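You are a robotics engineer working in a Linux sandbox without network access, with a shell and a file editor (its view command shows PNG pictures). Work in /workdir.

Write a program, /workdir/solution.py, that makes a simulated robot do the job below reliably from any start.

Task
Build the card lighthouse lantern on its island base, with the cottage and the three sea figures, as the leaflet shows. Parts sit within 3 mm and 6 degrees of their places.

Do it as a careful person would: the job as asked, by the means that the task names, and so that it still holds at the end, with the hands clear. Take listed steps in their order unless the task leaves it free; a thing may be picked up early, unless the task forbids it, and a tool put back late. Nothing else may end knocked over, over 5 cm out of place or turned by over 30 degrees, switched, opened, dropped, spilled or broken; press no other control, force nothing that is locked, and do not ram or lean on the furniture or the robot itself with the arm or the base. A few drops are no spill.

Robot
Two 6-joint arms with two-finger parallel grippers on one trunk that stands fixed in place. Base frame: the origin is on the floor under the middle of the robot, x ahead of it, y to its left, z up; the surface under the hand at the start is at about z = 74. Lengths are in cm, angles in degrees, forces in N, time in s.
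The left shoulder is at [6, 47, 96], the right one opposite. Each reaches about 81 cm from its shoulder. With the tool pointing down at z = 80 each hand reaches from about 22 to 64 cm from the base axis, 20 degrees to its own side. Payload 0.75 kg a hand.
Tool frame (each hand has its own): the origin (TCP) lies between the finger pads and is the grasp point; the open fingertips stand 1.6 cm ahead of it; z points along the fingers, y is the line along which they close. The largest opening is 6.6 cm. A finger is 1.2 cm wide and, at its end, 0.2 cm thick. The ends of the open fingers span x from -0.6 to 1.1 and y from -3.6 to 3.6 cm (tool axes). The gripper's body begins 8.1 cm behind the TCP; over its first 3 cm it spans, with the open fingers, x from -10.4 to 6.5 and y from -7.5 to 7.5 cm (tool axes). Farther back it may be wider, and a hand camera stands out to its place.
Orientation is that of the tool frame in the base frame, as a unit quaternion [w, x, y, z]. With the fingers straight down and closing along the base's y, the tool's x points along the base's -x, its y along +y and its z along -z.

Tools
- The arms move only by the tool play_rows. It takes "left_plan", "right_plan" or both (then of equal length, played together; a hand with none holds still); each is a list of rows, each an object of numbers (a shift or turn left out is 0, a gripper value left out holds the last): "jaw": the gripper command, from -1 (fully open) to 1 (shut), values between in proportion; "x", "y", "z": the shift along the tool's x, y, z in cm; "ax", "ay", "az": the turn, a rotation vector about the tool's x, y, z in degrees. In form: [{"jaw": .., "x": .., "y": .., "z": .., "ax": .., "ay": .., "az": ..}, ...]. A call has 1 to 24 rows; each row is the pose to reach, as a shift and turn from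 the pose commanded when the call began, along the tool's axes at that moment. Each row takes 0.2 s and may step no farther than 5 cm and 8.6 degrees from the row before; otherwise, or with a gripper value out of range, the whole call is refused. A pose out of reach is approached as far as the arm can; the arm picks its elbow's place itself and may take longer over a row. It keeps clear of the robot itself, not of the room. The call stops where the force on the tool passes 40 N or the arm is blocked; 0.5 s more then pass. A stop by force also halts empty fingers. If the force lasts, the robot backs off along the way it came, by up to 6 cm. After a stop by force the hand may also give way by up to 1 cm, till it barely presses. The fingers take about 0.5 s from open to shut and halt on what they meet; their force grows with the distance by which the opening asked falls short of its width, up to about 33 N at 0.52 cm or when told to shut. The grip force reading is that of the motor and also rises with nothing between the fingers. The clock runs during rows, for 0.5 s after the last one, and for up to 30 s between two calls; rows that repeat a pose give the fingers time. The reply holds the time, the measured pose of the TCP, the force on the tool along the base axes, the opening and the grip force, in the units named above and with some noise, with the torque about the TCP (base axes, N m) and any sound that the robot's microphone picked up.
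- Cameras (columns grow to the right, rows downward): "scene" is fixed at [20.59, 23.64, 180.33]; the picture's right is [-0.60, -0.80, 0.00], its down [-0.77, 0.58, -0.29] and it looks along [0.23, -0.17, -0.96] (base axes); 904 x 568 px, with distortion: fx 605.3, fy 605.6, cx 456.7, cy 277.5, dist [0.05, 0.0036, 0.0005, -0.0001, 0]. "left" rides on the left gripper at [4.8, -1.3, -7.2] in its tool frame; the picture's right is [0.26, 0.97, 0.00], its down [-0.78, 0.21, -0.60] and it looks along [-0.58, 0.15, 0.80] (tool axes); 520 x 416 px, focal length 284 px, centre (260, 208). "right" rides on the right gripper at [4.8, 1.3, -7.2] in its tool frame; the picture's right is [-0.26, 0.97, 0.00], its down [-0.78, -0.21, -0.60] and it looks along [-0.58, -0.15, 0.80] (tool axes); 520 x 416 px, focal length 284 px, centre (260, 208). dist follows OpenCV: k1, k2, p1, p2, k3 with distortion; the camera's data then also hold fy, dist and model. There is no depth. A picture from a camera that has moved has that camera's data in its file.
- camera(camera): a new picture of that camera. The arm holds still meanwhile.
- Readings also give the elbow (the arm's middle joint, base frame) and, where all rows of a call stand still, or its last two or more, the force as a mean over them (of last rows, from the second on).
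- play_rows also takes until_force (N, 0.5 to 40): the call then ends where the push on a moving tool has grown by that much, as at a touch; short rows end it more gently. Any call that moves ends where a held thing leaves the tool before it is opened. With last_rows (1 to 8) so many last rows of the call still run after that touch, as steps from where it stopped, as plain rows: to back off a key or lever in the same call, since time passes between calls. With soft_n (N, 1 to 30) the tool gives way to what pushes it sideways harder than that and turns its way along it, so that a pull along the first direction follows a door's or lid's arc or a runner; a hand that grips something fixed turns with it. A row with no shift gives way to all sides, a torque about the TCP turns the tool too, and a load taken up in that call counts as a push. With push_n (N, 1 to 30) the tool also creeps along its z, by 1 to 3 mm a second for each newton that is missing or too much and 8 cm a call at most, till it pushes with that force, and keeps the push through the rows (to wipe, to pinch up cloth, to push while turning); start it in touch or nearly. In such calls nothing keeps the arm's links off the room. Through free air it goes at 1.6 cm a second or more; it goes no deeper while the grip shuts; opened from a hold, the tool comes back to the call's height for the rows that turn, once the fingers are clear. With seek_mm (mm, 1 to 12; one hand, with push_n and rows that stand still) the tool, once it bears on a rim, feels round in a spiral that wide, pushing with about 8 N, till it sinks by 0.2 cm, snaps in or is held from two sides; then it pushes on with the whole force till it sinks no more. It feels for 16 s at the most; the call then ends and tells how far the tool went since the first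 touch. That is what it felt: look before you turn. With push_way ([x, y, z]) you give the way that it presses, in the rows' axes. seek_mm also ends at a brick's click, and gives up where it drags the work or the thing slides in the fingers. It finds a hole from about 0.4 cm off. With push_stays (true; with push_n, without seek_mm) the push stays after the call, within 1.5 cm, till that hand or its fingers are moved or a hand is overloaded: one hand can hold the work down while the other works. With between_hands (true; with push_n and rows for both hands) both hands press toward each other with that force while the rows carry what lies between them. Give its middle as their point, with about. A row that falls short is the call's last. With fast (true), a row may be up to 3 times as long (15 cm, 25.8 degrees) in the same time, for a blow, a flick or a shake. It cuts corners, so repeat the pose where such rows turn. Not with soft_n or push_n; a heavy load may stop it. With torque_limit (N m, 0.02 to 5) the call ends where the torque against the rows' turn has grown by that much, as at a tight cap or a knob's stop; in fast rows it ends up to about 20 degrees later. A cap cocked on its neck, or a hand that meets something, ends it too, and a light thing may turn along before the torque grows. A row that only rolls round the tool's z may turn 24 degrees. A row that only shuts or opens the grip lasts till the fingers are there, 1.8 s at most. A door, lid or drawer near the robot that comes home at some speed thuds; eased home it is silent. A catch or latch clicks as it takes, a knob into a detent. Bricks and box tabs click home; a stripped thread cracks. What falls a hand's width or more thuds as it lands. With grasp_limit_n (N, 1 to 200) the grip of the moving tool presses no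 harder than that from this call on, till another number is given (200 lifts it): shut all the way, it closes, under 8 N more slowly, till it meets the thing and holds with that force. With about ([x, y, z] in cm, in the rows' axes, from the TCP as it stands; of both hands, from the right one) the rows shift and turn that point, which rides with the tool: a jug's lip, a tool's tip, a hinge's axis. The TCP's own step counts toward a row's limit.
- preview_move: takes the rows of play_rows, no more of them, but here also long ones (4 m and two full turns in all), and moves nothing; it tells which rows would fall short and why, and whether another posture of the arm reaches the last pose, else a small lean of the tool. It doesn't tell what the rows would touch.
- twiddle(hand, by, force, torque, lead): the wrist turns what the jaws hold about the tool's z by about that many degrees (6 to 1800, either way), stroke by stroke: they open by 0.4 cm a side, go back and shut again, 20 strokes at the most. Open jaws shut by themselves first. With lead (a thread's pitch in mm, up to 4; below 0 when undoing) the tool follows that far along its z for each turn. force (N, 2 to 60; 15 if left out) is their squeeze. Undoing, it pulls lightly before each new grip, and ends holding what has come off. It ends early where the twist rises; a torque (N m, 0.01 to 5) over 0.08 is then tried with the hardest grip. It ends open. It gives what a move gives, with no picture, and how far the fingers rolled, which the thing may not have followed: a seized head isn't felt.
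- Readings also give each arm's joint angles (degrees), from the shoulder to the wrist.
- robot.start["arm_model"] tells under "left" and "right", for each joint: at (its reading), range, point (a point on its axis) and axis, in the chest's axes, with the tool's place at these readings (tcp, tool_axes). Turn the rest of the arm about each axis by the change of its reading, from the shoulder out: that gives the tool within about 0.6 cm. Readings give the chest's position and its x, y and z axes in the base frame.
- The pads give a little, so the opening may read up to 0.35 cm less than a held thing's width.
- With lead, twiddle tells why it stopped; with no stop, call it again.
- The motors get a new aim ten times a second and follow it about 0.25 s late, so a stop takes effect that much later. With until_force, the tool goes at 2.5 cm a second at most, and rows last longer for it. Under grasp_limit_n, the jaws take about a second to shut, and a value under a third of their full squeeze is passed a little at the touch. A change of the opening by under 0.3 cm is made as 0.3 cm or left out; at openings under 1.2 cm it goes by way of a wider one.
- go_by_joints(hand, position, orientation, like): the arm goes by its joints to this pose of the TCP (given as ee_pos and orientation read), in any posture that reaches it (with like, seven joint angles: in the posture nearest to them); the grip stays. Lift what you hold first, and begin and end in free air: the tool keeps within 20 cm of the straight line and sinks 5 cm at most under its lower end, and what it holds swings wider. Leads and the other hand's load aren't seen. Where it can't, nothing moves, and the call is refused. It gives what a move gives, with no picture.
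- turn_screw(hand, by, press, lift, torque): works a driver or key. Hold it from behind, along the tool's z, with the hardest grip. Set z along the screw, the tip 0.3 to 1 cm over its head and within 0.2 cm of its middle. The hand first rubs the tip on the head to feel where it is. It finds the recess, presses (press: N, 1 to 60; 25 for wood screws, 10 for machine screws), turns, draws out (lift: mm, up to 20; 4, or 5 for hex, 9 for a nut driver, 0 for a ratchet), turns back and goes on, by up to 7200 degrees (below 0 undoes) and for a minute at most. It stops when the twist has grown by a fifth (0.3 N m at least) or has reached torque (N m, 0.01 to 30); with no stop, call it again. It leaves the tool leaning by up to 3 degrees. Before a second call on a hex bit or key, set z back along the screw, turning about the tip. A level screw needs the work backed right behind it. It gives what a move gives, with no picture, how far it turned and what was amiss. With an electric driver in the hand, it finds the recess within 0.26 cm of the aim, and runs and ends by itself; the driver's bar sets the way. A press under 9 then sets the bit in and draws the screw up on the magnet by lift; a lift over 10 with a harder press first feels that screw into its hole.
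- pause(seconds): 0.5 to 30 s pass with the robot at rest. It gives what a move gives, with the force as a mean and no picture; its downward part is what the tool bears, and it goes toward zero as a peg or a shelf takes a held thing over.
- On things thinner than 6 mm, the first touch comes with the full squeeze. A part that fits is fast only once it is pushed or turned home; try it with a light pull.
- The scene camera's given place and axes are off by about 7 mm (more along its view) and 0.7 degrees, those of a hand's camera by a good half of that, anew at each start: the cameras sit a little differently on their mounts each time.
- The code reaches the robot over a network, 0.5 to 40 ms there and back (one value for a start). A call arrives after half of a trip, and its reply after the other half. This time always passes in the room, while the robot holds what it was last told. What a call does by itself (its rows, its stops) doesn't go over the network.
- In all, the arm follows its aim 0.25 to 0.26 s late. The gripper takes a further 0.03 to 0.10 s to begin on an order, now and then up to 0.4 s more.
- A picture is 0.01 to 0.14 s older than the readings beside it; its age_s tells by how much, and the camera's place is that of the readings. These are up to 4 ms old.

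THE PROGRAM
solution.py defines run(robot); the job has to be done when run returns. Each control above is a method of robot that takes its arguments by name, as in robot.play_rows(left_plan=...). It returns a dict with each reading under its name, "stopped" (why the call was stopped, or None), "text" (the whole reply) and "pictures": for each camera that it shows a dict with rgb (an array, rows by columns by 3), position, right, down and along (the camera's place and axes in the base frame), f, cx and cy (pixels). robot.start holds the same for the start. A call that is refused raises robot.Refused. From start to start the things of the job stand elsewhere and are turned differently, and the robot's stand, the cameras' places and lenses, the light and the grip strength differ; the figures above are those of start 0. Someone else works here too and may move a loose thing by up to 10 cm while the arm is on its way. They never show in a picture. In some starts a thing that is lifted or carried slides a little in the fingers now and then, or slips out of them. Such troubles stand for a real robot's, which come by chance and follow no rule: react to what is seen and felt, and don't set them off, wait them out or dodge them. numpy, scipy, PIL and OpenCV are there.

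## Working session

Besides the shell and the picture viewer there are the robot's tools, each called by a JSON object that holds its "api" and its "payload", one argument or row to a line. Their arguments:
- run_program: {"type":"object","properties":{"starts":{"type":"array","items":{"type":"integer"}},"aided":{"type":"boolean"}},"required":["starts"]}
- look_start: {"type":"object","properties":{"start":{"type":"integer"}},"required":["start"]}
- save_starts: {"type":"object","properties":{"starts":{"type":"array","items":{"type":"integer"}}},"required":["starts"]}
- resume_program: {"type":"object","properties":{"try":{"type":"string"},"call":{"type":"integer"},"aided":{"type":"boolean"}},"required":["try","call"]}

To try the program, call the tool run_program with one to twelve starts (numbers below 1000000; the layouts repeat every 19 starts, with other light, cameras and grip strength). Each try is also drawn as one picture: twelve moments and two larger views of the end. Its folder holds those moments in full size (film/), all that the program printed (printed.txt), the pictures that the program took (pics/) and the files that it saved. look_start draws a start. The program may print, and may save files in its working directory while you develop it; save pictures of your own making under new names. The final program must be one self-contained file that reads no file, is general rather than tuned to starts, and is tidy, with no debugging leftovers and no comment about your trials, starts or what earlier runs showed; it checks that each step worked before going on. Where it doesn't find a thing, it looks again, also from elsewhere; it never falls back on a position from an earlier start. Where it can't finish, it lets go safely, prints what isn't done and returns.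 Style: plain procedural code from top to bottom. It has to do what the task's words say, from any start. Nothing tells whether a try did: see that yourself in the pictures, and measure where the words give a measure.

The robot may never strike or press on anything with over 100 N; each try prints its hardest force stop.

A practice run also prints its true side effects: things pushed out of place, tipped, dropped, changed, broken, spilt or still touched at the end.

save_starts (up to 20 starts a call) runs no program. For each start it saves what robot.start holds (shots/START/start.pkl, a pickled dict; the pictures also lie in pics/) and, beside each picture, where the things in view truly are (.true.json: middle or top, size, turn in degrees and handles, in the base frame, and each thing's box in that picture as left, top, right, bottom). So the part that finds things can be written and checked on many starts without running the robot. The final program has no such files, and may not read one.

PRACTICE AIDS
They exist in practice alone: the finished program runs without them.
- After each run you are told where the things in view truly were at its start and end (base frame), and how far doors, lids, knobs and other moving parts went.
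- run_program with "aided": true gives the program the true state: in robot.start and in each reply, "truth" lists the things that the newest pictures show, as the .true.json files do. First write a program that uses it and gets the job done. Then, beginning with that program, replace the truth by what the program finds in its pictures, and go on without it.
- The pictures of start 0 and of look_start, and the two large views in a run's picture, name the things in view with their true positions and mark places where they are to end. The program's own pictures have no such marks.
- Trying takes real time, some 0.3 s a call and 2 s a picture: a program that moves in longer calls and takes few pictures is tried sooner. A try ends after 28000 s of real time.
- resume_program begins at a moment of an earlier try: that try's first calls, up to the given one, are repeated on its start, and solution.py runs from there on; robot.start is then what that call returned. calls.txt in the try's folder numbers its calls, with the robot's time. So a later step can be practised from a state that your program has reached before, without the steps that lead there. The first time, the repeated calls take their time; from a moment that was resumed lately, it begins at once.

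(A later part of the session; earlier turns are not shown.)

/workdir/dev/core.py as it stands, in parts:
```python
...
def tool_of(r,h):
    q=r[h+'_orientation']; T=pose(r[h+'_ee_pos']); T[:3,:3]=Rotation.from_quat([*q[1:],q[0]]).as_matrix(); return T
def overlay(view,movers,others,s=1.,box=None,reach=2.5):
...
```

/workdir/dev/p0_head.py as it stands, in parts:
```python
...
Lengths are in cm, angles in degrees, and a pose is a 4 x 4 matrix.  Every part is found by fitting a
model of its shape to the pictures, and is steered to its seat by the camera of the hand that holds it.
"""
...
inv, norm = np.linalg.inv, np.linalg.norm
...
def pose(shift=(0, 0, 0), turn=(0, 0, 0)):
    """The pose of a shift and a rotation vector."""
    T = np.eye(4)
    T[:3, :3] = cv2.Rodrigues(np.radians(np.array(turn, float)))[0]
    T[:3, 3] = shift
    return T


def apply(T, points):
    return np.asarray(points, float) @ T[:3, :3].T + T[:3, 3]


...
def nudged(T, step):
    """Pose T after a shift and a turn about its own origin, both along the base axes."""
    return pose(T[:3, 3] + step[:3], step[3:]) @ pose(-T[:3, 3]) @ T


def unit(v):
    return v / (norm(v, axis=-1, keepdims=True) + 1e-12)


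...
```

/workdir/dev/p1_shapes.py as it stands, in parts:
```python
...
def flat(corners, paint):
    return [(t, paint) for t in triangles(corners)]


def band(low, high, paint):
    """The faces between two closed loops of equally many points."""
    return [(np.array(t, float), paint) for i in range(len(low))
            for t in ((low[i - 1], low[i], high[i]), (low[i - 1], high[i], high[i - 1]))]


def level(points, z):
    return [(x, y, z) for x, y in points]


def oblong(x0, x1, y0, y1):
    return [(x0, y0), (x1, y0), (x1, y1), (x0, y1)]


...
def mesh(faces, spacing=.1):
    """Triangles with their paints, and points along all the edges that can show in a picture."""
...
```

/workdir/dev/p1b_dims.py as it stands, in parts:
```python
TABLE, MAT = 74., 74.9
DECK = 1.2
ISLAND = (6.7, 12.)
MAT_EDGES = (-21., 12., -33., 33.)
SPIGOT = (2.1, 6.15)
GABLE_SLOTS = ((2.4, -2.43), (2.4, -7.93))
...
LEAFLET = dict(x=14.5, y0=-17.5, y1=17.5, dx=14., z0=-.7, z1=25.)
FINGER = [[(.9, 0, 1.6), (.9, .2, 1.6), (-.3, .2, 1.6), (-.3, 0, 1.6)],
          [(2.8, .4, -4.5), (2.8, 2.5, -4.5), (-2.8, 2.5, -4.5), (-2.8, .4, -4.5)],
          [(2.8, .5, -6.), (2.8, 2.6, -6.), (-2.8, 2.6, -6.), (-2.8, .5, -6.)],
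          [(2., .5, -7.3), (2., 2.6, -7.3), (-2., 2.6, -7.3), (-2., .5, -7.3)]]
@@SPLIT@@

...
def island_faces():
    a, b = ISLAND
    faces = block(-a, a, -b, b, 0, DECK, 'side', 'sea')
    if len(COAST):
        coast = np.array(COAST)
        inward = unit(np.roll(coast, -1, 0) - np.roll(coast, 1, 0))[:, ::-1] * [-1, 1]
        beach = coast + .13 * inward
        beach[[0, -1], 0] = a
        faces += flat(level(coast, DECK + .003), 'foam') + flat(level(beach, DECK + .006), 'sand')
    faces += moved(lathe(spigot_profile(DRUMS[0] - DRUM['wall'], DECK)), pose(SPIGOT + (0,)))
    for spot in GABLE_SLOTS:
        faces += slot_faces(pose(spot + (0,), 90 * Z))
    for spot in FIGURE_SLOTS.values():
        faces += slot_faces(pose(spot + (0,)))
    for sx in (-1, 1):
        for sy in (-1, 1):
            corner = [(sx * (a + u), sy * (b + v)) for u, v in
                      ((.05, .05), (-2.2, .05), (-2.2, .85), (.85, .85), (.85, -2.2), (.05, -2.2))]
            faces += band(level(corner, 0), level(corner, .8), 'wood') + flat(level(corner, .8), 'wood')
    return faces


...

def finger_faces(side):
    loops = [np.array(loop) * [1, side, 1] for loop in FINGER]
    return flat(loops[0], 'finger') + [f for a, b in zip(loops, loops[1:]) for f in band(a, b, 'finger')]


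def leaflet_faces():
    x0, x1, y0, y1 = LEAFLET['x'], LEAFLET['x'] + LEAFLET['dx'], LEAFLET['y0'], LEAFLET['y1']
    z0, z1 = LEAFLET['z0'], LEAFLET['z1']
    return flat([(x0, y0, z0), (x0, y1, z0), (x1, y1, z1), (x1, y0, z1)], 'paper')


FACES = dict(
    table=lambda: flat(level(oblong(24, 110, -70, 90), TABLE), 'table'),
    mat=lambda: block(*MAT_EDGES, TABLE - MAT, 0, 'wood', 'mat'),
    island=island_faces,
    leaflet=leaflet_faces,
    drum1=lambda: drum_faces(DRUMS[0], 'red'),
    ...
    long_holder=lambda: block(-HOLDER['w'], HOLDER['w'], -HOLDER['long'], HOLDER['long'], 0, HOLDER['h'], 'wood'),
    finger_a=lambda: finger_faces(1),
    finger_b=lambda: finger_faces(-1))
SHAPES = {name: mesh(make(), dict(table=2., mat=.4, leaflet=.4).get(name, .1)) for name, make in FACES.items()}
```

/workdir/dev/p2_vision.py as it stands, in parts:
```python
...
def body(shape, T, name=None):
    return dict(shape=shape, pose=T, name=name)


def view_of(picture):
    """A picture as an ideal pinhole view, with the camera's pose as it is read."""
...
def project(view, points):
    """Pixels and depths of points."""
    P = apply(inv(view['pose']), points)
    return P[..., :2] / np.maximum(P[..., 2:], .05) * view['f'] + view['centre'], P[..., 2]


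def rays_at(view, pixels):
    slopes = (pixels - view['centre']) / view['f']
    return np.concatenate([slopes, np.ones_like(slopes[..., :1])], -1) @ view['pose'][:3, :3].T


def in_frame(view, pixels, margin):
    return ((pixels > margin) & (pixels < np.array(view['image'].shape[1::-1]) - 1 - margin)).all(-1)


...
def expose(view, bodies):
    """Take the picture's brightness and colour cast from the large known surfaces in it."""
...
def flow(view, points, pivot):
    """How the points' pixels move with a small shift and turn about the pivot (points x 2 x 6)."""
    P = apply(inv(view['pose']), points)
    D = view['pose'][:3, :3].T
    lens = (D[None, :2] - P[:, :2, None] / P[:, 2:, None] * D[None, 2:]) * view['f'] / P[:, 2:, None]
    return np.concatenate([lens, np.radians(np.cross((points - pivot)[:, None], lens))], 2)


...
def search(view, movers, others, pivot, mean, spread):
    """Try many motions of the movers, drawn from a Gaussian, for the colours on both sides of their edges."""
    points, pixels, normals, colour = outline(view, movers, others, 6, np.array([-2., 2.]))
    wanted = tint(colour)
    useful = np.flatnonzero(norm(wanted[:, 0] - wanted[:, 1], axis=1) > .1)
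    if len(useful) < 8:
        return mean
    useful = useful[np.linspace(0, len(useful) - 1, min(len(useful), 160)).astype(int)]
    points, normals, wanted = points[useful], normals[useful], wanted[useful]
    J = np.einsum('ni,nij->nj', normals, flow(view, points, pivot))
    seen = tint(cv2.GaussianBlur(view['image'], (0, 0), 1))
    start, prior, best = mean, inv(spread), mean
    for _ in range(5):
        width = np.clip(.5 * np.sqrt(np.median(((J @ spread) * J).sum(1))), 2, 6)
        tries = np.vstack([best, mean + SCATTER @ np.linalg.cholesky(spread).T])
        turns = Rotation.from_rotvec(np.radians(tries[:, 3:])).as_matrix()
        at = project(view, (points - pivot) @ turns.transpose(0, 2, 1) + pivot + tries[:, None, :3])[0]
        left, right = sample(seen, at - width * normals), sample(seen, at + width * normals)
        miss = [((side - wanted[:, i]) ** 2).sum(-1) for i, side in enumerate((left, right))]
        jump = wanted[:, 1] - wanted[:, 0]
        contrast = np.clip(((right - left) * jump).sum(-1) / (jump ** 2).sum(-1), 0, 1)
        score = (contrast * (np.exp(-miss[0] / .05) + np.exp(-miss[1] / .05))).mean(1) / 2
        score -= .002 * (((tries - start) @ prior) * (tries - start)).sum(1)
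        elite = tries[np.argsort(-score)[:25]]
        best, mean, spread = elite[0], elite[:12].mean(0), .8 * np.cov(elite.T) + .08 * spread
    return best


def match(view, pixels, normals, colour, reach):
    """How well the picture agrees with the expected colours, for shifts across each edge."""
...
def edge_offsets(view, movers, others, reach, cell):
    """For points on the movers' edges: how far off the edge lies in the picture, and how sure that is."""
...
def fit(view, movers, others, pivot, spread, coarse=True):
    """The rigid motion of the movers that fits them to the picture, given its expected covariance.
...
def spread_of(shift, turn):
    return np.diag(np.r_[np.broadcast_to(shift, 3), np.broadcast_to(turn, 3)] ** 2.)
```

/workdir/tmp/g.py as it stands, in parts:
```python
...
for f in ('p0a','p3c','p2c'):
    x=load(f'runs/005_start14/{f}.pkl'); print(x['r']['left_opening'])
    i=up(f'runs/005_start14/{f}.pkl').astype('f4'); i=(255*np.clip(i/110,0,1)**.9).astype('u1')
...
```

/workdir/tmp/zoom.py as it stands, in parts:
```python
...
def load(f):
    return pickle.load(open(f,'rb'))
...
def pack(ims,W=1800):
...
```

View /workdir/tmp/a.png

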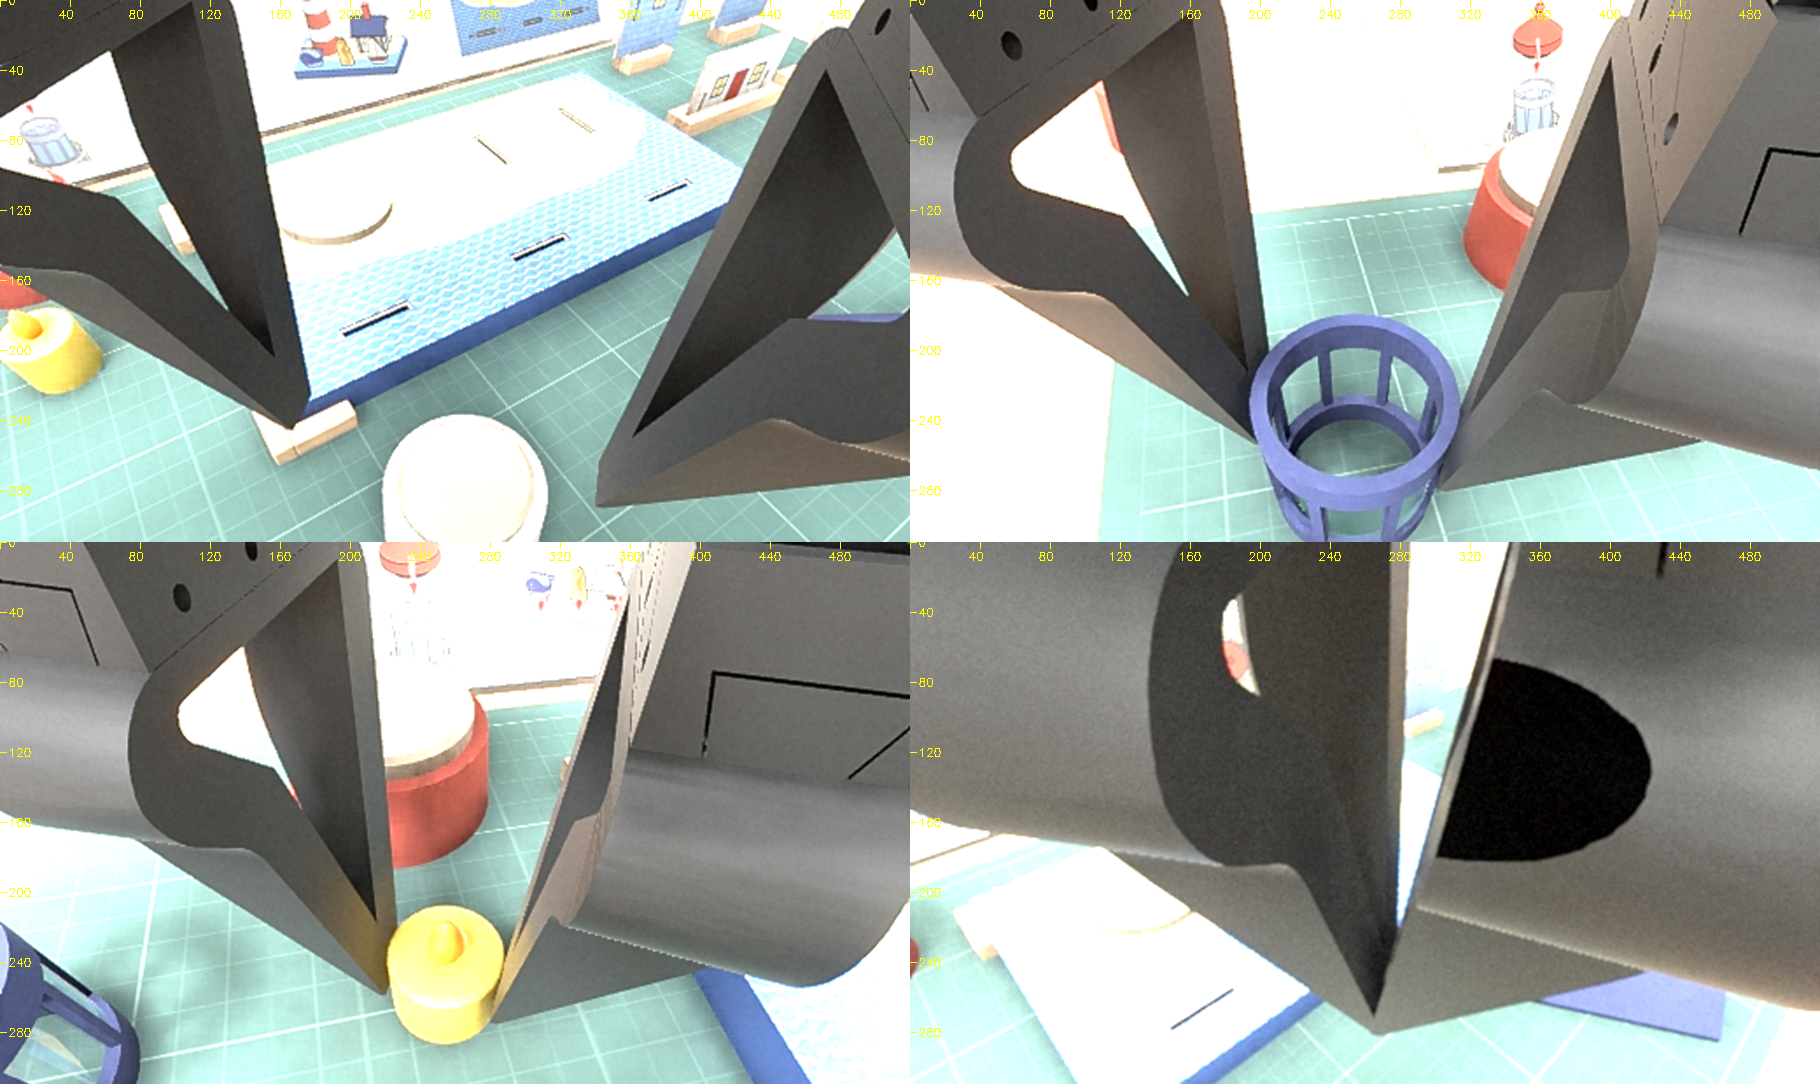

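```bash
cd /workdir; cat > tmp/f1.py <<'E'
import sys; sys.path.insert(0,'dev'); from core import *
def rays(f,side,pts):
    x=load(f); v=view_of(x['pic']); h=x['cam']; o=x['r'][h+'_opening']/2
    v['pose']=pose(-side*o*Y)@inv(tool_of(x['r'],h))@v['pose']
    d=rays_at(v,np.array([519,415])-np.array(pts,float))*[1,side,1]; return v['pose'][:3,3]*[1,side,1],d
a,b,c,e=[f'runs/005_start14/{k}.pkl' for k in('p0a','p3c','p2c')]+['runs/004_start0/v42.pkl']
def line(obs,zs):
    N=[];D=[]
    for o in obs:
        c,d=rays(*o); n=unit(np.cross(d[0],d[1])); N.append(n); D.append(n@c)
    N=np.array(N);D=np.array(D)
    for z in zs:
        s=np.linalg.lstsq(N[:,:2],D-N[:,2]*z,rcond=None); print(z,s[0],N[:,:2]@s[0]-D+N[:,2]*z)
def point(obs):
    A=np.zeros((3,3));B=np.zeros(3)
    for f,s,p in obs:
        c,d=rays(f,s,[p]); d=unit(d[0]); P=np.eye(3)-np.outer(d,d); A+=P;B+=P@c
    print(np.linalg.solve(A,B))
print('far inner'); line([(a,1,[(177,228),(135,0)]),(a,-1,[(343,265),(460,40)]),(c,1,[(225,215),(207,0)]),(c,-1,[(290,240),(357,10)]),(b,1,[(203,195),(180,10)])],(1.6,-2,-6))
print('near outer'); line([(a,1,[(167,245),(0,152)]),(a,-1,[(341,288),(520,272)]),(c,1,[(220,258),(78,168)]),(c,-1,[(281,275),(395,246)]),(b,1,[(198,254),(45,161)]),(b,-1,[(302,280),(452,251)])],(1.6,-2,-6))
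print('near inner'); line([(a,1,[(167,245),(50,155)]),(a,-1,[(341,288),(441,239)]),(c,1,[(220,258),(140,175)]),(c,-1,[(281,275),(315,214)]),(b,1,[(198,254),(112,169)])],(1.6,-2,-6))
print('tip far');point([(a,1,(177,228)),(a,-1,(343,265))]);point([(a,1,(167,245)),(a,-1,(341,288))])
print('knee');point([(a,1,(50,155)),(a,-1,(441,239)),(c,1,(140,175)),(c,-1,(315,214)),(b,1,(112,169)),(b,-1,(362,222))])
print('shoulder'); line([(c,1,[(0,158),(78,168)]),(c,-1,[(325,218),(455,253)]),(b,1,[(0,153),(45,161)]),(b,-1,[(380,231),(520,268)])],(-4,-5,-6))
print('sh pts');point([(c,1,(88,75)),(b,1,(38,68)),(c,-1,(361,118)),(b,-1,(428,127))]);point([(c,1,(75,115)),(b,1,(26,108))]);point([(c,1,(112,172)),(b,1,(65,165)),(c,-1,(325,218)),(b,-1,(380,231))])
c_,d=rays(c,-1,[(465,253),(520,210)]); print(c_,d)
E
python tmp/f1.py
```

```text
far inner
1.6 [ 0.5  -0.24] [-0.07 -0.22  0.18  0.03  0.07]
-2 [-0.71  0.06] [-0.11 -0.16  0.2  -0.    0.07]
-6 [-2.05  0.39] [-0.15 -0.1   0.23 -0.04  0.06]
near outer
1.6 [ 1.03 -0.29] [-0.02 -0.09  0.04  0.03  0.06 -0.02]
-2 [1.75 1.31] [-0.02 -0.06  0.05  0.03  0.03 -0.03]
-6 [2.55 3.08] [-0.02 -0.02  0.05  0.02  0.   -0.03]
near inner
1.6 [ 1.06 -0.24] [-0.04 -0.15  0.08  0.03  0.09]
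-2 [1.78 0.11] [-0.03 -0.14  0.12  0.02  0.03]
-6 [2.59 0.49] [-0.02 -0.12  0.16  0.02 -0.04]
tip far
[ 0.55 -0.49  0.86]
[ 1.3  -0.48  0.81]
knee
[ 2.17  0.23 -3.73]
shoulder
-4 [2.51 1.49] [ 0.01 -0.    0.01  0.02]
-5 [3.23 0.65] [-0.01 -0.03 -0.01  0.01]
-6 [ 3.94 -0.19] [-0.03 -0.06 -0.03 -0.01]
sh pts
[ 2.2   0.43 -5.54]
[ 2.24  1.06 -4.88]
[ 2.74  0.33 -4.39]
[ 4.91  0.1  -7.37] [[-0.64  0.58  0.9 ]
 [-0.81  0.73  0.81]]
```

```bash
cd /workdir; cat > dev/calib.py <<'E'
# multi-view calibration of shape parameters (dev only)
import core, copy
from core import *
from scipy.spatial import cKDTree
G=core.__dict__
def listify(o):
    if isinstance(o,dict): return {k:listify(v) for k,v in o.items()}
    if isinstance(o,(list,tuple)): return [listify(v) for v in o]
    return o
def get(p): return eval(p,G)
def put(p,v): exec(f'{p}={float(v)!r}',G)
def prepare(params):
    import re
    for n in {re.match(r'\w+',p).group() for p in params}: G[n]=listify(G[n])
def remesh(names):
    for n in names: SHAPES[n].update(mesh(FACES[n](),dict(table=2.,mat=.4,leaflet=.4).get(n,.1)))
def derivs(names,params):
    out={}
    for n in names:
        V=np.array([t for t,_ in FACES[n]()]).reshape(-1,3); D={}
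        for k,p in enumerate(params):
            v=get(p); put(p,v+1e-5); W=np.array([t for t,_ in FACES[n]()]).reshape(-1,3); put(p,v)
            if W.shape==V.shape:
                d=(W-V)/1e-5
                if 0<abs(d).max()<50: D[k]=d
        out[n]=(cKDTree(V),D,cKDTree(SHAPES[n]['points']))
    return out
def adjust(obs,blocks,params,sig,plan,verbose=True,cell=4):
    """obs: dict(view,cam(block key),T0, items=[(shape,blockkey or None,local pose,use)]); blocks: key->dict(pose0,x,sig); camera pose = block pose @ T0"""
    prepare(params); p0=np.array([get(p) for p in params],float); sig=np.broadcast_to(sig,len(params))
    keys=list(blocks); at={k:len(params)+6*i for i,k in enumerate(keys)}; N=len(params)+6*len(keys)
    names=sorted({it[0] for o in obs for it in o['items']}); used=sorted({it[0] for o in obs for it in o['items'] if it[3]})
    for reach,slack in plan:
        DV=derivs(used,params); rows=[]; stat={}
        for o in obs:
            v=o['view']; v['pose']=bpose(blocks,o['cam'])@o.get('T0',np.eye(4)); B=bodies_of(o,blocks); o['n']=0
            for i,(n,key,L,use) in enumerate(o['items']):
                if not use: continue
                px,dz=project(v,apply(B[i]['pose'],B[i]['shape']['points'][::5]))
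                if not (in_frame(v,px,4)&(dz>1)&(dz<o.get('far',45))).any(): continue
                pts,nr,off,g,w=edge_offsets(v,[B[i]],B[:i]+B[i+1:],reach,cell)
                if len(pts)<4: continue
                Jc=np.einsum('ni,nij->nj',nr,flow(v,pts,bpose(blocks,o['cam'])[:3,3])); cols=list(range(at[o['cam']],at[o['cam']]+6)); J=[-Jc]
                if key is not None: J.append(np.einsum('ni,nij->nj',nr,flow(v,pts,bpose(blocks,key)[:3,3]))); cols+=list(range(at[key],at[key]+6))
                tree,D,pt=DV[n]; loc=apply(inv(B[i]['pose']),pts); E=SHAPES[n]['edges'][SHAPES[n]['edge_of'][pt.query(loc)[1]]]
                t=(norm(loc-E[:,0],axis=1)/norm(E[:,1]-E[:,0],axis=1))[:,None]; ia,ib=tree.query(E[:,0])[1],tree.query(E[:,1])[1]
                for k,d in D.items(): J.append((((d[ia]*(1-t)+d[ib]*t)@B[i]['pose'][:3,:3].T)*Jc[:,:3]).sum(1)[:,None]); cols.append(k)
                rows.append((np.array(cols),np.hstack(J),off,g*w)); ok=(g>.3)&(abs(off)<1.2); s=stat.setdefault(n,[0,0,0]); s[0]+=ok.sum(); s[1]+=len(ok); s[2]+=(off[ok]**2).sum(); o['n']+=ok.sum()
        x=np.r_[np.array([get(p) for p in params])-p0,np.concatenate([blocks[k]['x'] for k in keys])]
        P=np.r_[sig,np.concatenate([blocks[k]['sig'] for k in keys])]**-2.; d=np.zeros(N)
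        for sc in np.geomspace(reach,slack,5):
            A=np.diag(P); b=-P*x
            for c,J,off,w in rows:
                ww=w/(1+((off-J@d[c])/sc)**2)**2; A[np.ix_(c,c)]+=J.T@(J*ww[:,None]); b[c]+=J.T@(ww*off)
            d=np.linalg.solve(A,b)
        for k,p in enumerate(params): put(p,get(p)+d[k])
        for k in keys: blocks[k]['x']=blocks[k]['x']+d[at[k]:at[k]+6]
        if params: remesh(names)
    sd=np.sqrt(np.diag(inv(A)))
    if verbose:
        print({n:(int(s[0]),round(float(s[0]/s[1]),2),round(float(np.sqrt(s[2]/max(s[0],1))),2)) for n,s in stat.items()})
        print('; '.join(f"{p.replace(chr(39),'')}={get(p):.3f}({sd[k]*1000:.0f})" for k,p in enumerate(params)))
    for o in obs: o['view']['pose']=bpose(blocks,o['cam'])@o.get('T0',np.eye(4))
def bpose(blocks,k): return nudged(blocks[k]['pose0'],blocks[k]['x'])
def blk(T,s,t): return dict(pose0=T,x=np.zeros(6),sig=np.r_[np.broadcast_to(s,3),np.broadcast_to(t,3)]*1.)
def bodies_of(o,blocks): return [body(SHAPES[n],L if k is None else bpose(blocks,k)@L) for n,k,L,u in o['items']]
def show(o,blocks,s=1.,box=None,only=None):
    B=bodies_of(o,blocks); m=[i for i,it in enumerate(o['items']) if (it[3] if only is None else it[0] in only)]
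    return overlay(o['view'],[B[i] for i in m],[b for i,b in enumerate(B) if i not in m],s,box)
def keys(name,*ks): return [f'{name}[{k!r}]' for k in (ks or G[name])]
E
python - <<'E'
import re
s=open('/workdir/dev/p1b_dims.py').read()
a=s.index('FINGER = [[');b=s.index('@@SPLIT@@')
s=s[:a]+"""FINGER = [[.05, .95, 0, .1, 1.6], [-1.5, 2.05, .5, 2.25, -3.2]]
KNUCKLE = dict(x=2.0, z=-4.4, r=.8, y0=.55, y1=2.7)
"""+s[b:]
a=s.index('def finger_faces');b=s.index('def leaflet_faces')
s=s[:a]+'''def finger_faces(side):
    tip, root = [level(oblong(x0, x1, side * y0, side * y1), z) for x0, x1, y0, y1, z in FINGER]
    return flat(tip, 'finger') + band(tip, root, 'finger')


def knuckle_faces(side):
    k = KNUCKLE
    bow = [(k['x'] + k['r'] * np.cos(a), k['z'] + k['r'] * np.sin(a)) for a in np.radians(np.arange(-90, 91, 30))]
    section = [(-1.5, -3.2), (-2.6, -7.3), (1.7, -7.3)] + bow + [(2., -3.2)]
    ends = [[(x, side * y, z) for x, z in section] for y in (k['y0'], k['y1'])]
    return band(*ends, 'finger') + flat(ends[0], 'finger') + flat(ends[1], 'finger')


'''+s[b:]
s=s.replace("    finger_b=lambda: finger_faces(-1))","    finger_b=lambda: finger_faces(-1),\n    knuckle_a=lambda: knuckle_faces(1),\n    knuckle_b=lambda: knuckle_faces(-1))")
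open('/workdir/dev/p1b_dims.py','w').write(s)
E
cat > tmp/f2.py <<'E'
import sys; sys.path.insert(0,'dev'); from calib import *
obs=[];blocks={}
def add(pic,r,h,key):
    v=view_of(pic); v['pose']=inv(tool_of(r,h))@v['pose']; o=r[h+'_opening']/2
    g=v['image'].max(-1); v['image']=np.repeat(g[...,None],3,-1)
    its=[('finger_a',None,pose(o*Y),1),('finger_b',None,pose(-o*Y),1),('knuckle_a',None,pose(o*Y),0),('knuckle_b',None,pose(-o*Y),0)]
    ob=dict(view=v,cam=key,items=its,o=o)
    if key not in blocks:
        B=bodies_of(ob,{}); f=fit(v,B[:2],B[2:],v['pose'][:3,3],spread_of(.3,.4)); blocks[key]=blk(v['pose'],.22,.25); blocks[key]['x']=-f['step']
    obs.append(ob)
for s in range(19):
    st=load(f'shots/{s}/start.pkl')
    for h in('left','right'): add(st['pictures'][h],st,h,(s,h))
for f in 'p0a p1a p2a p3a p4a c0e c2e'.split(): x=load(f'runs/005_start14/{f}.pkl'); add(x['pic'],x['r'],x['cam'],(14,x['cam']))
for f in 'p0d p2e c0a c1a c2a c3a c4a c2b'.split(): x=load(f'runs/005_start14/{f}.pkl'); add(x['pic'],x['r'],x['cam'],(14,x['cam']))
for f in 'v00 v03 v05 v21 v22 v25 v40 v41 v42'.split(): x=load(f'runs/004_start0/{f}.pkl'); add(x['pic'],x['r'],x['cam'],(0,x['cam']))
P=[f'FINGER[{i}][{j}]' for i in(0,1) for j in range(4)]+['FINGER[0][4]']
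adjust(obs,blocks,P,.3,[(9,4),(9,3),(7,2),(4,1.5),(3,1),(2,.7),(2,.7)])
for h in('left','right'):
    x=np.array([blocks[s,h]['x'] for s in range(19)]); print(h,x.mean(0),x.std(0)); 
print(blocks[0,'left']['x'],blocks[0,'right']['x'],blocks[14,'left']['x'],blocks[14,'right']['x'],[int(o['n']) for o in obs])
pickle.dump({k:bpose(blocks,k) for k in blocks},open('tmp/mounts.pk','wb'))
cv2.imwrite('tmp/a.png',pack([show(obs[k],blocks,.9,only=('finger_a','finger_b','knuckle_a','knuckle_b')) for k in(0,7,38,45,47,-3,-2,-1)],1900))
E
time python tmp/f2.py
```

```text
{'finger_a': (4953, 0.93, 0.24), 'finger_b': (4961, 0.94, 0.23)}
FINGER[0][0]=-0.135(36); FINGER[0][1]=0.835(36); FINGER[0][2]=0.009(4); FINGER[0][3]=0.190(11); FINGER[1][0]=-1.832(36); FINGER[1][1]=1.782(36); FINGER[1][2]=0.471(5); FINGER[1][3]=2.284(26); FINGER[0][4]=1.541(18)
left [ 0.13  0.06  0.05  0.06  0.05 -0.23] [0.35 0.28 0.33 0.15 0.14 0.19]
right [-0.11  0.13  0.   -0.   -0.04  0.06] [0.24 0.24 0.35 0.16 0.23 0.15]
[-0.71  0.66  0.71 -0.12  0.08 -0.46] [-0.47 -0.04  0.32  0.03 -0.45 -0.12] [ 0.23 -0.35 -0.74  0.   -0.16 -0.06] [ 0.03 -0.26  0.06 -0.08 -0.08  0.22] [171, 174, 148, 160, 159, 168, 159, 172, 166, 154, 169, 173, 173, 172, 170, 178, 156, 167, 173, 158, 173, 166, 166, 173, 166, 168, 162, 174, 148, 170, 169, 160, 170, 167, 171, 168, 162, 150, 146, 153, 148, 150, 140, 146, 148, 153, 152, 162, 161, 168, 162, 160, 169, 177, 168, 170, 168, 175, 158, 151, 123, 3]<string>:528: RuntimeWarning: divide by zero encountered in scalar divide

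real	0m14.862s
user	0m14.118s
sys	0m0.968s
```

View /workdir/tmp/a.png

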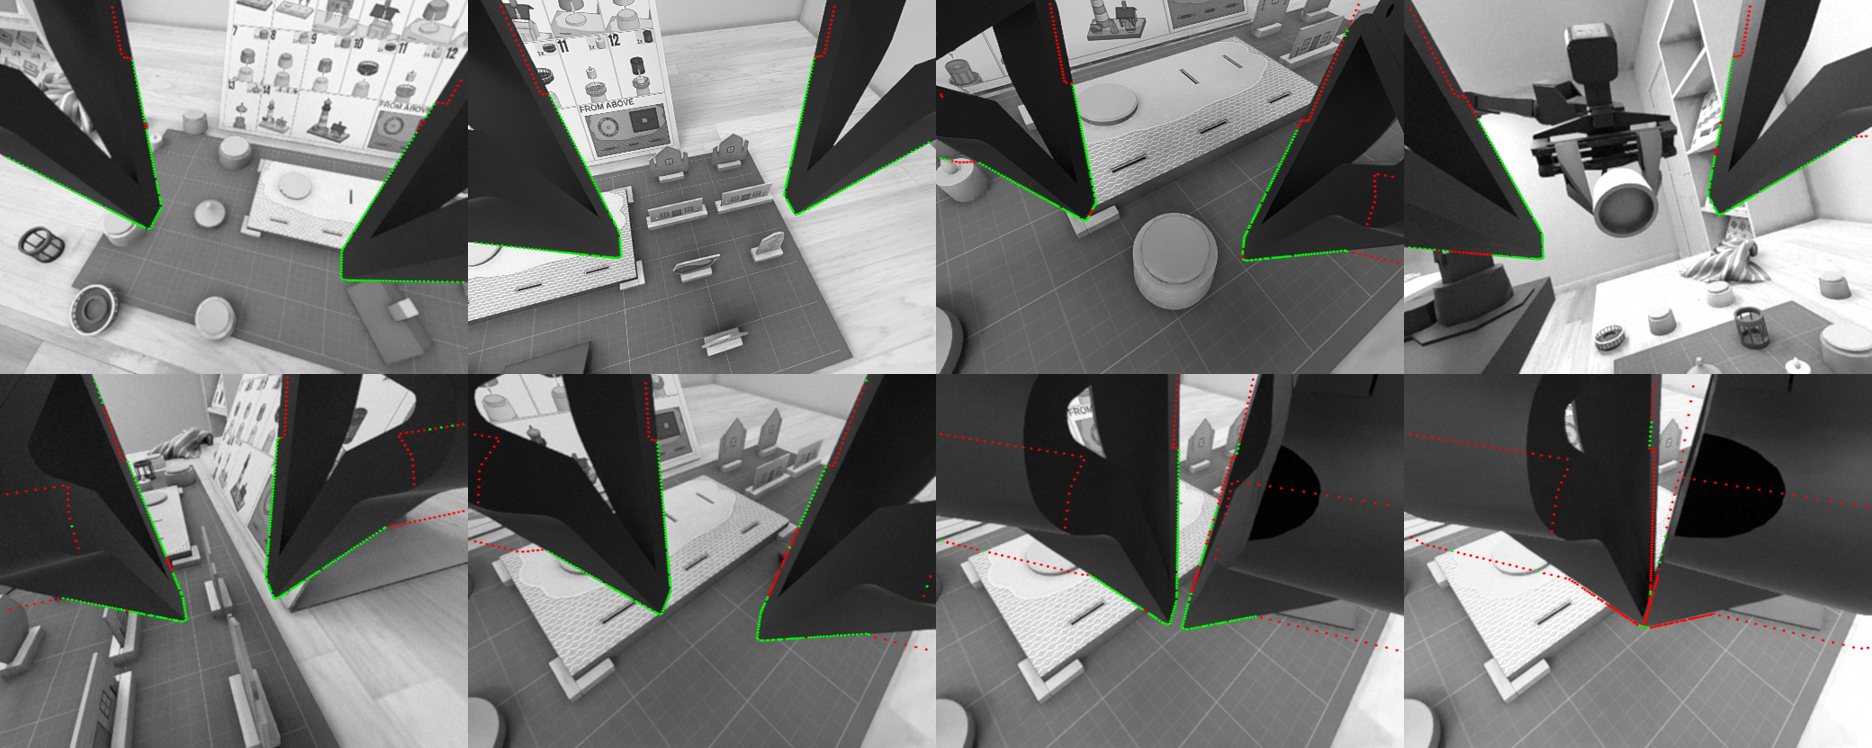

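```bash
cd /workdir; python - <<'E'
s=open('/workdir/dev/p1b_dims.py').read()
a=s.index('FINGER = [[');b=s.index('@@SPLIT@@')
s=s[:a]+"""FINGER = [[-.135, .835, .01, .19, 1.54], [-2.12, 1.942, .548, 2.637, -4.]]
KNUCKLE = dict(x=1.95, z=-5.6, r=.9, y0=.7, y1=3.)
"""+s[b:]
s=s.replace("section = [(-1.5, -3.2), (-2.6, -7.3), (1.7, -7.3)] + bow + [(2., -3.2)]","section = [(-2.12, -4.), (-3.1, -7.3), (1.7, -7.3)] + bow + [(1.9, -4.)]")
open('/workdir/dev/p1b_dims.py','w').write(s)
s=open('tmp/f2.py').read()
s=s.replace("pose(o*Y),0),","pose(o*Y),1),").replace("pose(-o*Y),0)]","pose(-o*Y),1)]").replace(" v41 v42"," v41").replace("+['FINGER[0][4]']","+keys('KNUCKLE')").replace("for k in(0,7,38,45,47,-3,-2,-1)","for k in(38,47,-2,-1)")
s=s.replace("adjust(obs,blocks,P,.3,[(9,4),(9,3),","adjust(obs,blocks,P,[.02]*8+[.3]*5,[(16,6),(9,4),(9,3),")
s=s.replace("P=[f","""for f in 'p2c p3c'.split(): x=load(f'runs/005_start14/{f}.pkl'); add(x['pic'],x['r'],x['cam'],(14,x['cam']))
P=[f""")
open('tmp/f2.py','w').write(s)
E
python tmp/f2.py 2>&1 | cut -c1-400
```

```text
<string>:528: RuntimeWarning: divide by zero encountered in scalar divide
{'finger_a': (5957, 0.96, 0.24), 'finger_b': (5845, 0.96, 0.24), 'knuckle_a': (478, 0.46, 0.61), 'knuckle_b': (350, 0.37, 0.58)}
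FINGER[0][0]=-0.122(8); FINGER[0][1]=0.848(8); FINGER[0][2]=0.012(3); FINGER[0][3]=0.199(9); FINGER[1][0]=-2.102(8); FINGER[1][1]=1.956(7); FINGER[1][2]=0.551(3); FINGER[1][3]=2.636(13); KNUCKLE[x]=2.554(108); KNUCKLE[z]=-5.817(53); KNUCKLE[r]=0.797(113); KNUCKLE[y0]=0.585(4); KNUCKLE[y1]=3.000(300)
left [ 0.15  0.06  0.04  0.07  0.05 -0.22] [0.35 0.28 0.33 0.17 0.15 0.2 ]
right [-0.09  0.13 -0.01 -0.01 -0.04  0.05] [0.25 0.24 0.35 0.17 0.26 0.15]
[-0.68  0.67  0.71 -0.09  0.03 -0.43] [-0.44 -0.05  0.31  0.   -0.49 -0.14] [ 0.26 -0.34 -0.75  0.01 -0.2  -0.04] [ 0.05 -0.26  0.06 -0.09 -0.11  0.21] [195, 201, 195, 207, 208, 202, 214, 201, 208, 208, 205, 203, 207, 203, 203, 197, 199, 203, 207, 208, 206, 202, 209, 197, 205, 193, 190, 196, 207, 204, 211, 199, 205, 204, 208, 202, 204, 211, 199, 209, 202, 206, 198, 189, 183, 183, 182, 210, 213, 21
```

View /workdir/tmp/a.png

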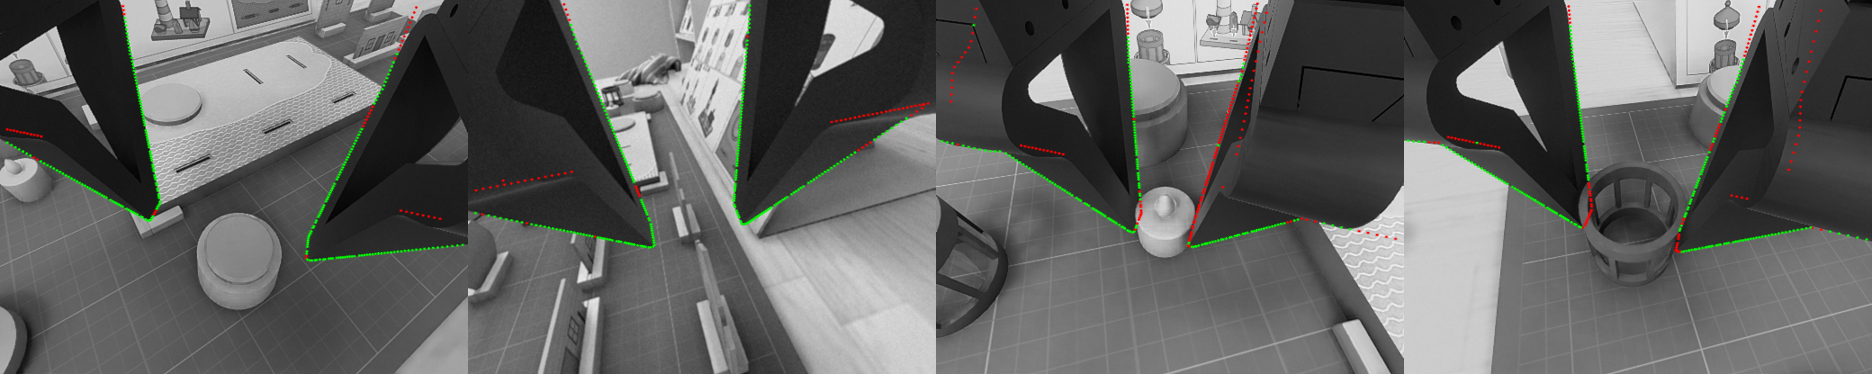

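```bash
cd /workdir; python - <<'E'
s=open('/workdir/dev/p1b_dims.py').read()
a=s.index('FINGER = [[');b=s.index('@@SPLIT@@')
s=s[:a]+"""FINGER = [[-.122, .848, .012, .2, 1.54], [-2.102, 1.956, .551, 2.636, -4.]]
KNUCKLE = dict(x=2.55, z=-5.82, r=.8, y0=.585, y1=2.8)
"""+s[b:]
s=s.replace("DECK = 1.2","DECK = 1.6")
s=s.replace("""                      ((.05, .05), (-2.2, .05), (-2.2, .85), (.85, .85), (.85, -2.2), (.05, -2.2))]
            faces += band(level(corner, 0), level(corner, .8), 'wood') + flat(level(corner, .8), 'wood')""","""                      ((c['i'], c['i']), (-c['l'], c['i']), (-c['l'], c['o']), (c['o'], c['o']), (c['o'], -c['l']), (c['i'], -c['l']))]
            faces += band(level(corner, 0), level(corner, c['h']), 'wood') + flat(level(corner, c['h']), 'wood')""").replace("    a, b = ISLAND\n","    (a, b), c = ISLAND, CORNER\n").replace("SPIGOT = (2.1","CORNER = dict(i=.05, o=.85, l=2.2, h=.8)\nSPIGOT = (2.1")
s=s.replace("SPIGOT + (0,)","(*SPIGOT, 0)").replace("spot + (0,)","(*spot, 0)")
open('/workdir/dev/p1b_dims.py','w').write(s)
E
cat >> dev/core.py <<'E'
NAME={'widest tower drum':'drum1','wide tower drum':'drum2','medium tower drum':'drum3','narrow tower drum':'drum4','narrowest tower drum':'drum5','tower gallery':'gallery','battery tea light':'light','lantern glazing':'glazing','lantern dome':'dome','cottage roof':'roof','cottage gable':'gable','cottage wall':'wall','whale figure':'whale','seahorse figure':'seahorse','boat figure':'boat'}
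MOUNT0={}
def finger_items(o): return [(n+s,pose(sg*o/2*Y)) for n in('finger_','knuckle_') for s,sg in(('a',1),('b',-1))]
E
cat > tmp/w1.py <<'E'
import sys; sys.path.insert(0,'dev'); from calib import *
mounts=load('tmp/mounts.pk')
def world(s,kit,blocks):
    tr={}
    for f in glob.glob(f'shots/{s}/pics/*.true.json'):
        for t in json.load(open(f))['things']: tr[(NAME[t['name']],round(t['centre'][1]))]=t
    blocks[s,'kit']=blk(pose((*kit,MAT)),[.3,.3,.002],[.02,.02,.3]); K=(s,'kit')
    its=[('island',K,pose(),1),('mat',K,pose(),1),('leaflet',K,pose(),0),('table',None,pose(),0)]
    if not any(k[0]=='boat' for k in tr): tr['boat',0]=dict(centre=[kit[0]-15,kit[1]-20.6,78.1],size=[4.8,6.4],tilt=90,yaw=-90)
    for (n,y),t in tr.items():
        c=np.array(t['centre']); key=(s,n,y)
        if t['tilt']==90:
            c[2]=MAT; c[1]+=dict(whale=.2,boat=.1).get(n,0); blocks[key]=blk(pose(c),[.04,.04 if n not in('whale','boat','seahorse') else .1,.01],[.2,.5,.4]); its.append((n,key,pose(),1))
            blocks[key+('h',)]=blk(pose(c),[.1,.1,.002],[.02,.02,.1]); its.append(('long_holder' if n=='wall' else 'holder',key+('h',),pose(),1))
        elif t['tilt']==0:
            c[2]=t['foot_top_z'][0]; yaw=t['yaw']+(90 if n=='roof' else 0); blocks[key]=blk(pose(c,yaw*Z),[.03,.03,.005],[.05,.05,.3]); its.append((n,key,pose(),1))
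    return its
def add(obs,blocks,f,s,its,guess=None):
    x=load(f); v=view_of(x['pic']); h=x['cam']; M=inv(mounts[s,h]); key=f
    v['pose']=tool_of(x['r'],h)@mounts[s,h] if guess is None else guess
    blocks[key]=blk(v['pose'],1,3)
    o=dict(view=v,cam=key,items=its+[(n,key,M@L,0) for n,L in finger_items(x['r'][h+'_opening'])],name=f[-7:-4],far=40)
    for it in range(2):
        v['pose']=bpose(blocks,key); B=bodies_of(o,blocks); expose(v,B); m=[i for i,t in enumerate(o['items']) if t[3]]
        r=fit(v,[B[i] for i in m],[b for i,b in enumerate(B) if i not in m],tool_of(x['r'],h)[:3,3],spread_of(.7/(1+2*it),2/(1+2*it)))
        blocks[key]['pose0']=inv(r['motion'])@v['pose']
    print(o['name'],round(r['share'],2),end='; '); 
    if r['share']>.35: obs.append(o)
    else: del blocks[key]
if __name__=='__main__':
    obs=[];blocks={}
    its=world(0,(52,3.5),blocks)
    for k in range(41): add(obs,blocks,f'runs/004_start0/v{k:02d}.pkl',0,its)
    its=world(14,(52,-1.5),blocks)
    for k in 'p0a p1a p2a p3a p4a p0b p1b p2b p3b p4b c0a'.split(): add(obs,blocks,f'runs/005_start14/{k}.pkl',14,its)
    pickle.dump((obs,blocks),open('tmp/w1.pk','wb'))
E
time python tmp/w1.py
```

```text
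v00 0.56; v01 0.55; v02 0.64; v03 0.67; v04 0.6; v05 0.57; v06 0.55; v07 0.55; v08 0.48; v09 0.45; v10 0.73; v11 0.45; v12 0.34; v13 0.59; v14 0.67; v15 0.72; v16 0.65; v17 0.41; v18 0.48; v19 0.43; v20 0.39; v21 0.39; v22 0.61; v23 0.57; v24 0.76; v25 0.57; v26 0.52; v27 0.47; v28 0.51; v29 0.54; v30 0.57; v31 0.45; v32 0.52; v33 0.45; v34 0.41; v35 0.55; v36 0.57; v37 0.57; v38 0.54; v39 0.59; v40 0.63; p0a 0.5; p1a 0.52; p2a 0.27; p3a 0.53; p4a 0.48; p0b 0.61; p1b 0.52; p2b 0.33; p3b 0.51; p4b 0.44; c0a 0.5; 
real	0m52.644s
user	1m26.776s
sys	0m6.417s
```

```bash
cd /workdir; export OMP_NUM_THREADS=1 OPENBLAS_NUM_THREADS=1; cat > tmp/w2.py <<'E'
import sys; sys.path.insert(0,'dev'); from calib import *
obs,blocks=load('tmp/w1.pk')
P=['DECK','ISLAND[0]','ISLAND[1]','SPIGOT[0]','SPIGOT[1]']+[f'MAT_EDGES[{i}]' for i in range(4)]+keys('CORNER')+keys('DRUM')+keys('HOLDER')+[f'GABLE_SLOTS[{i}][{j}]' for i in(0,1) for j in(0,1)]+[f'FIGURE_SLOTS[{k!r}][{j}]' for k in FIGURE_SLOTS for j in(0,1)]+keys('ROOF')
adjust(obs,blocks,P,[3 if 'MAT' in p else .2 for p in P],[(14,4),(9,3),(6,2),(4,1.5),(3,1)],cell=5)
print(bpose(blocks,(0,'kit'))[:3,3],bpose(blocks,(14,'kit'))[:3,3],blocks[0,'kit']['x'])
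pickle.dump((obs,blocks,{p:get(p) for p in P}),open('tmp/w2.pk','wb'))
O={o['name']:o for o in obs}
cv2.imwrite('tmp/a.png',pack([show(O[k],blocks,1.2) for k in('v03','v09','v14','v21','v26','v31')],1900))
E
time python tmp/w2.py 2>&1
```

```text
{'island': (11860, 0.91, 0.47), 'mat': (2722, 0.86, 0.36), 'gable': (2855, 0.79, 0.45), 'holder': (1362, 0.93, 0.44), 'wall': (2052, 0.83, 0.46), 'long_holder': (1279, 0.96, 0.35), 'whale': (809, 0.86, 0.5), 'drum1': (1703, 0.82, 0.37), 'drum2': (818, 0.83, 0.39), 'dome': (773, 0.66, 0.65), 'roof': (796, 0.68, 0.4), 'drum4': (757, 0.88, 0.29), 'seahorse': (470, 0.89, 0.42), 'boat': (398, 0.8, 0.55), 'glazing': (880, 0.49, 0.5), 'drum5': (418, 0.87, 0.42), 'light': (500, 0.61, 0.47), 'drum3': (200, 0.66, 0.33), 'gallery': (509, 0.65, 0.51)}
DECK=1.558(4); ISLAND[0]=6.662(4); ISLAND[1]=12.033(4); SPIGOT[0]=2.135(8); SPIGOT[1]=6.216(8); MAT_EDGES[0]=-20.467(7); MAT_EDGES[1]=11.395(9); MAT_EDGES[2]=-32.909(14); MAT_EDGES[3]=32.947(11); CORNER[i]=-0.101(20); CORNER[o]=0.727(3); CORNER[l]=2.198(8); CORNER[h]=0.733(7); DRUM[h]=2.578(5); DRUM[top]=3.171(19); DRUM[taper]=0.186(3); DRUM[wall]=0.413(4); DRUM[bevel]=0.105(24); HOLDER[w]=0.857(3); HOLDER[l]=1.901(5); HOLDER[long]=4.204(8); HOLDER[h]=0.909(6); GABLE_SLOTS[0][0]=2.349(16); GABLE_SLOTS[0][1]=-2.427(8); GABLE_SLOTS[1][0]=2.355(14); GABLE_SLOTS[1][1]=-7.938(6); FIGURE_SLOTS[whale][0]=-4.656(6); FIGURE_SLOTS[whale][1]=7.617(13); FIGURE_SLOTS[seahorse][0]=-4.660(5); FIGURE_SLOTS[seahorse][1]=0.019(15); FIGURE_SLOTS[boat][0]=-4.660(5); FIGURE_SLOTS[boat][1]=-7.594(11); ROOF[half]=3.293(13); ROOF[rise]=2.086(126); ROOF[tx]=0.038(14); ROOF[tz]=0.144(13); ROOF[ridge]=2.767(17); ROOF[chimney]=0.737(7)
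[52.52  3.02 74.9 ] [52.54 -1.96 74.9 ] [ 0.52 -0.48 -0.   -0.06 -0.01  0.02]
real	0m47.073s
user	0m43.491s
sys	0m3.083s
```

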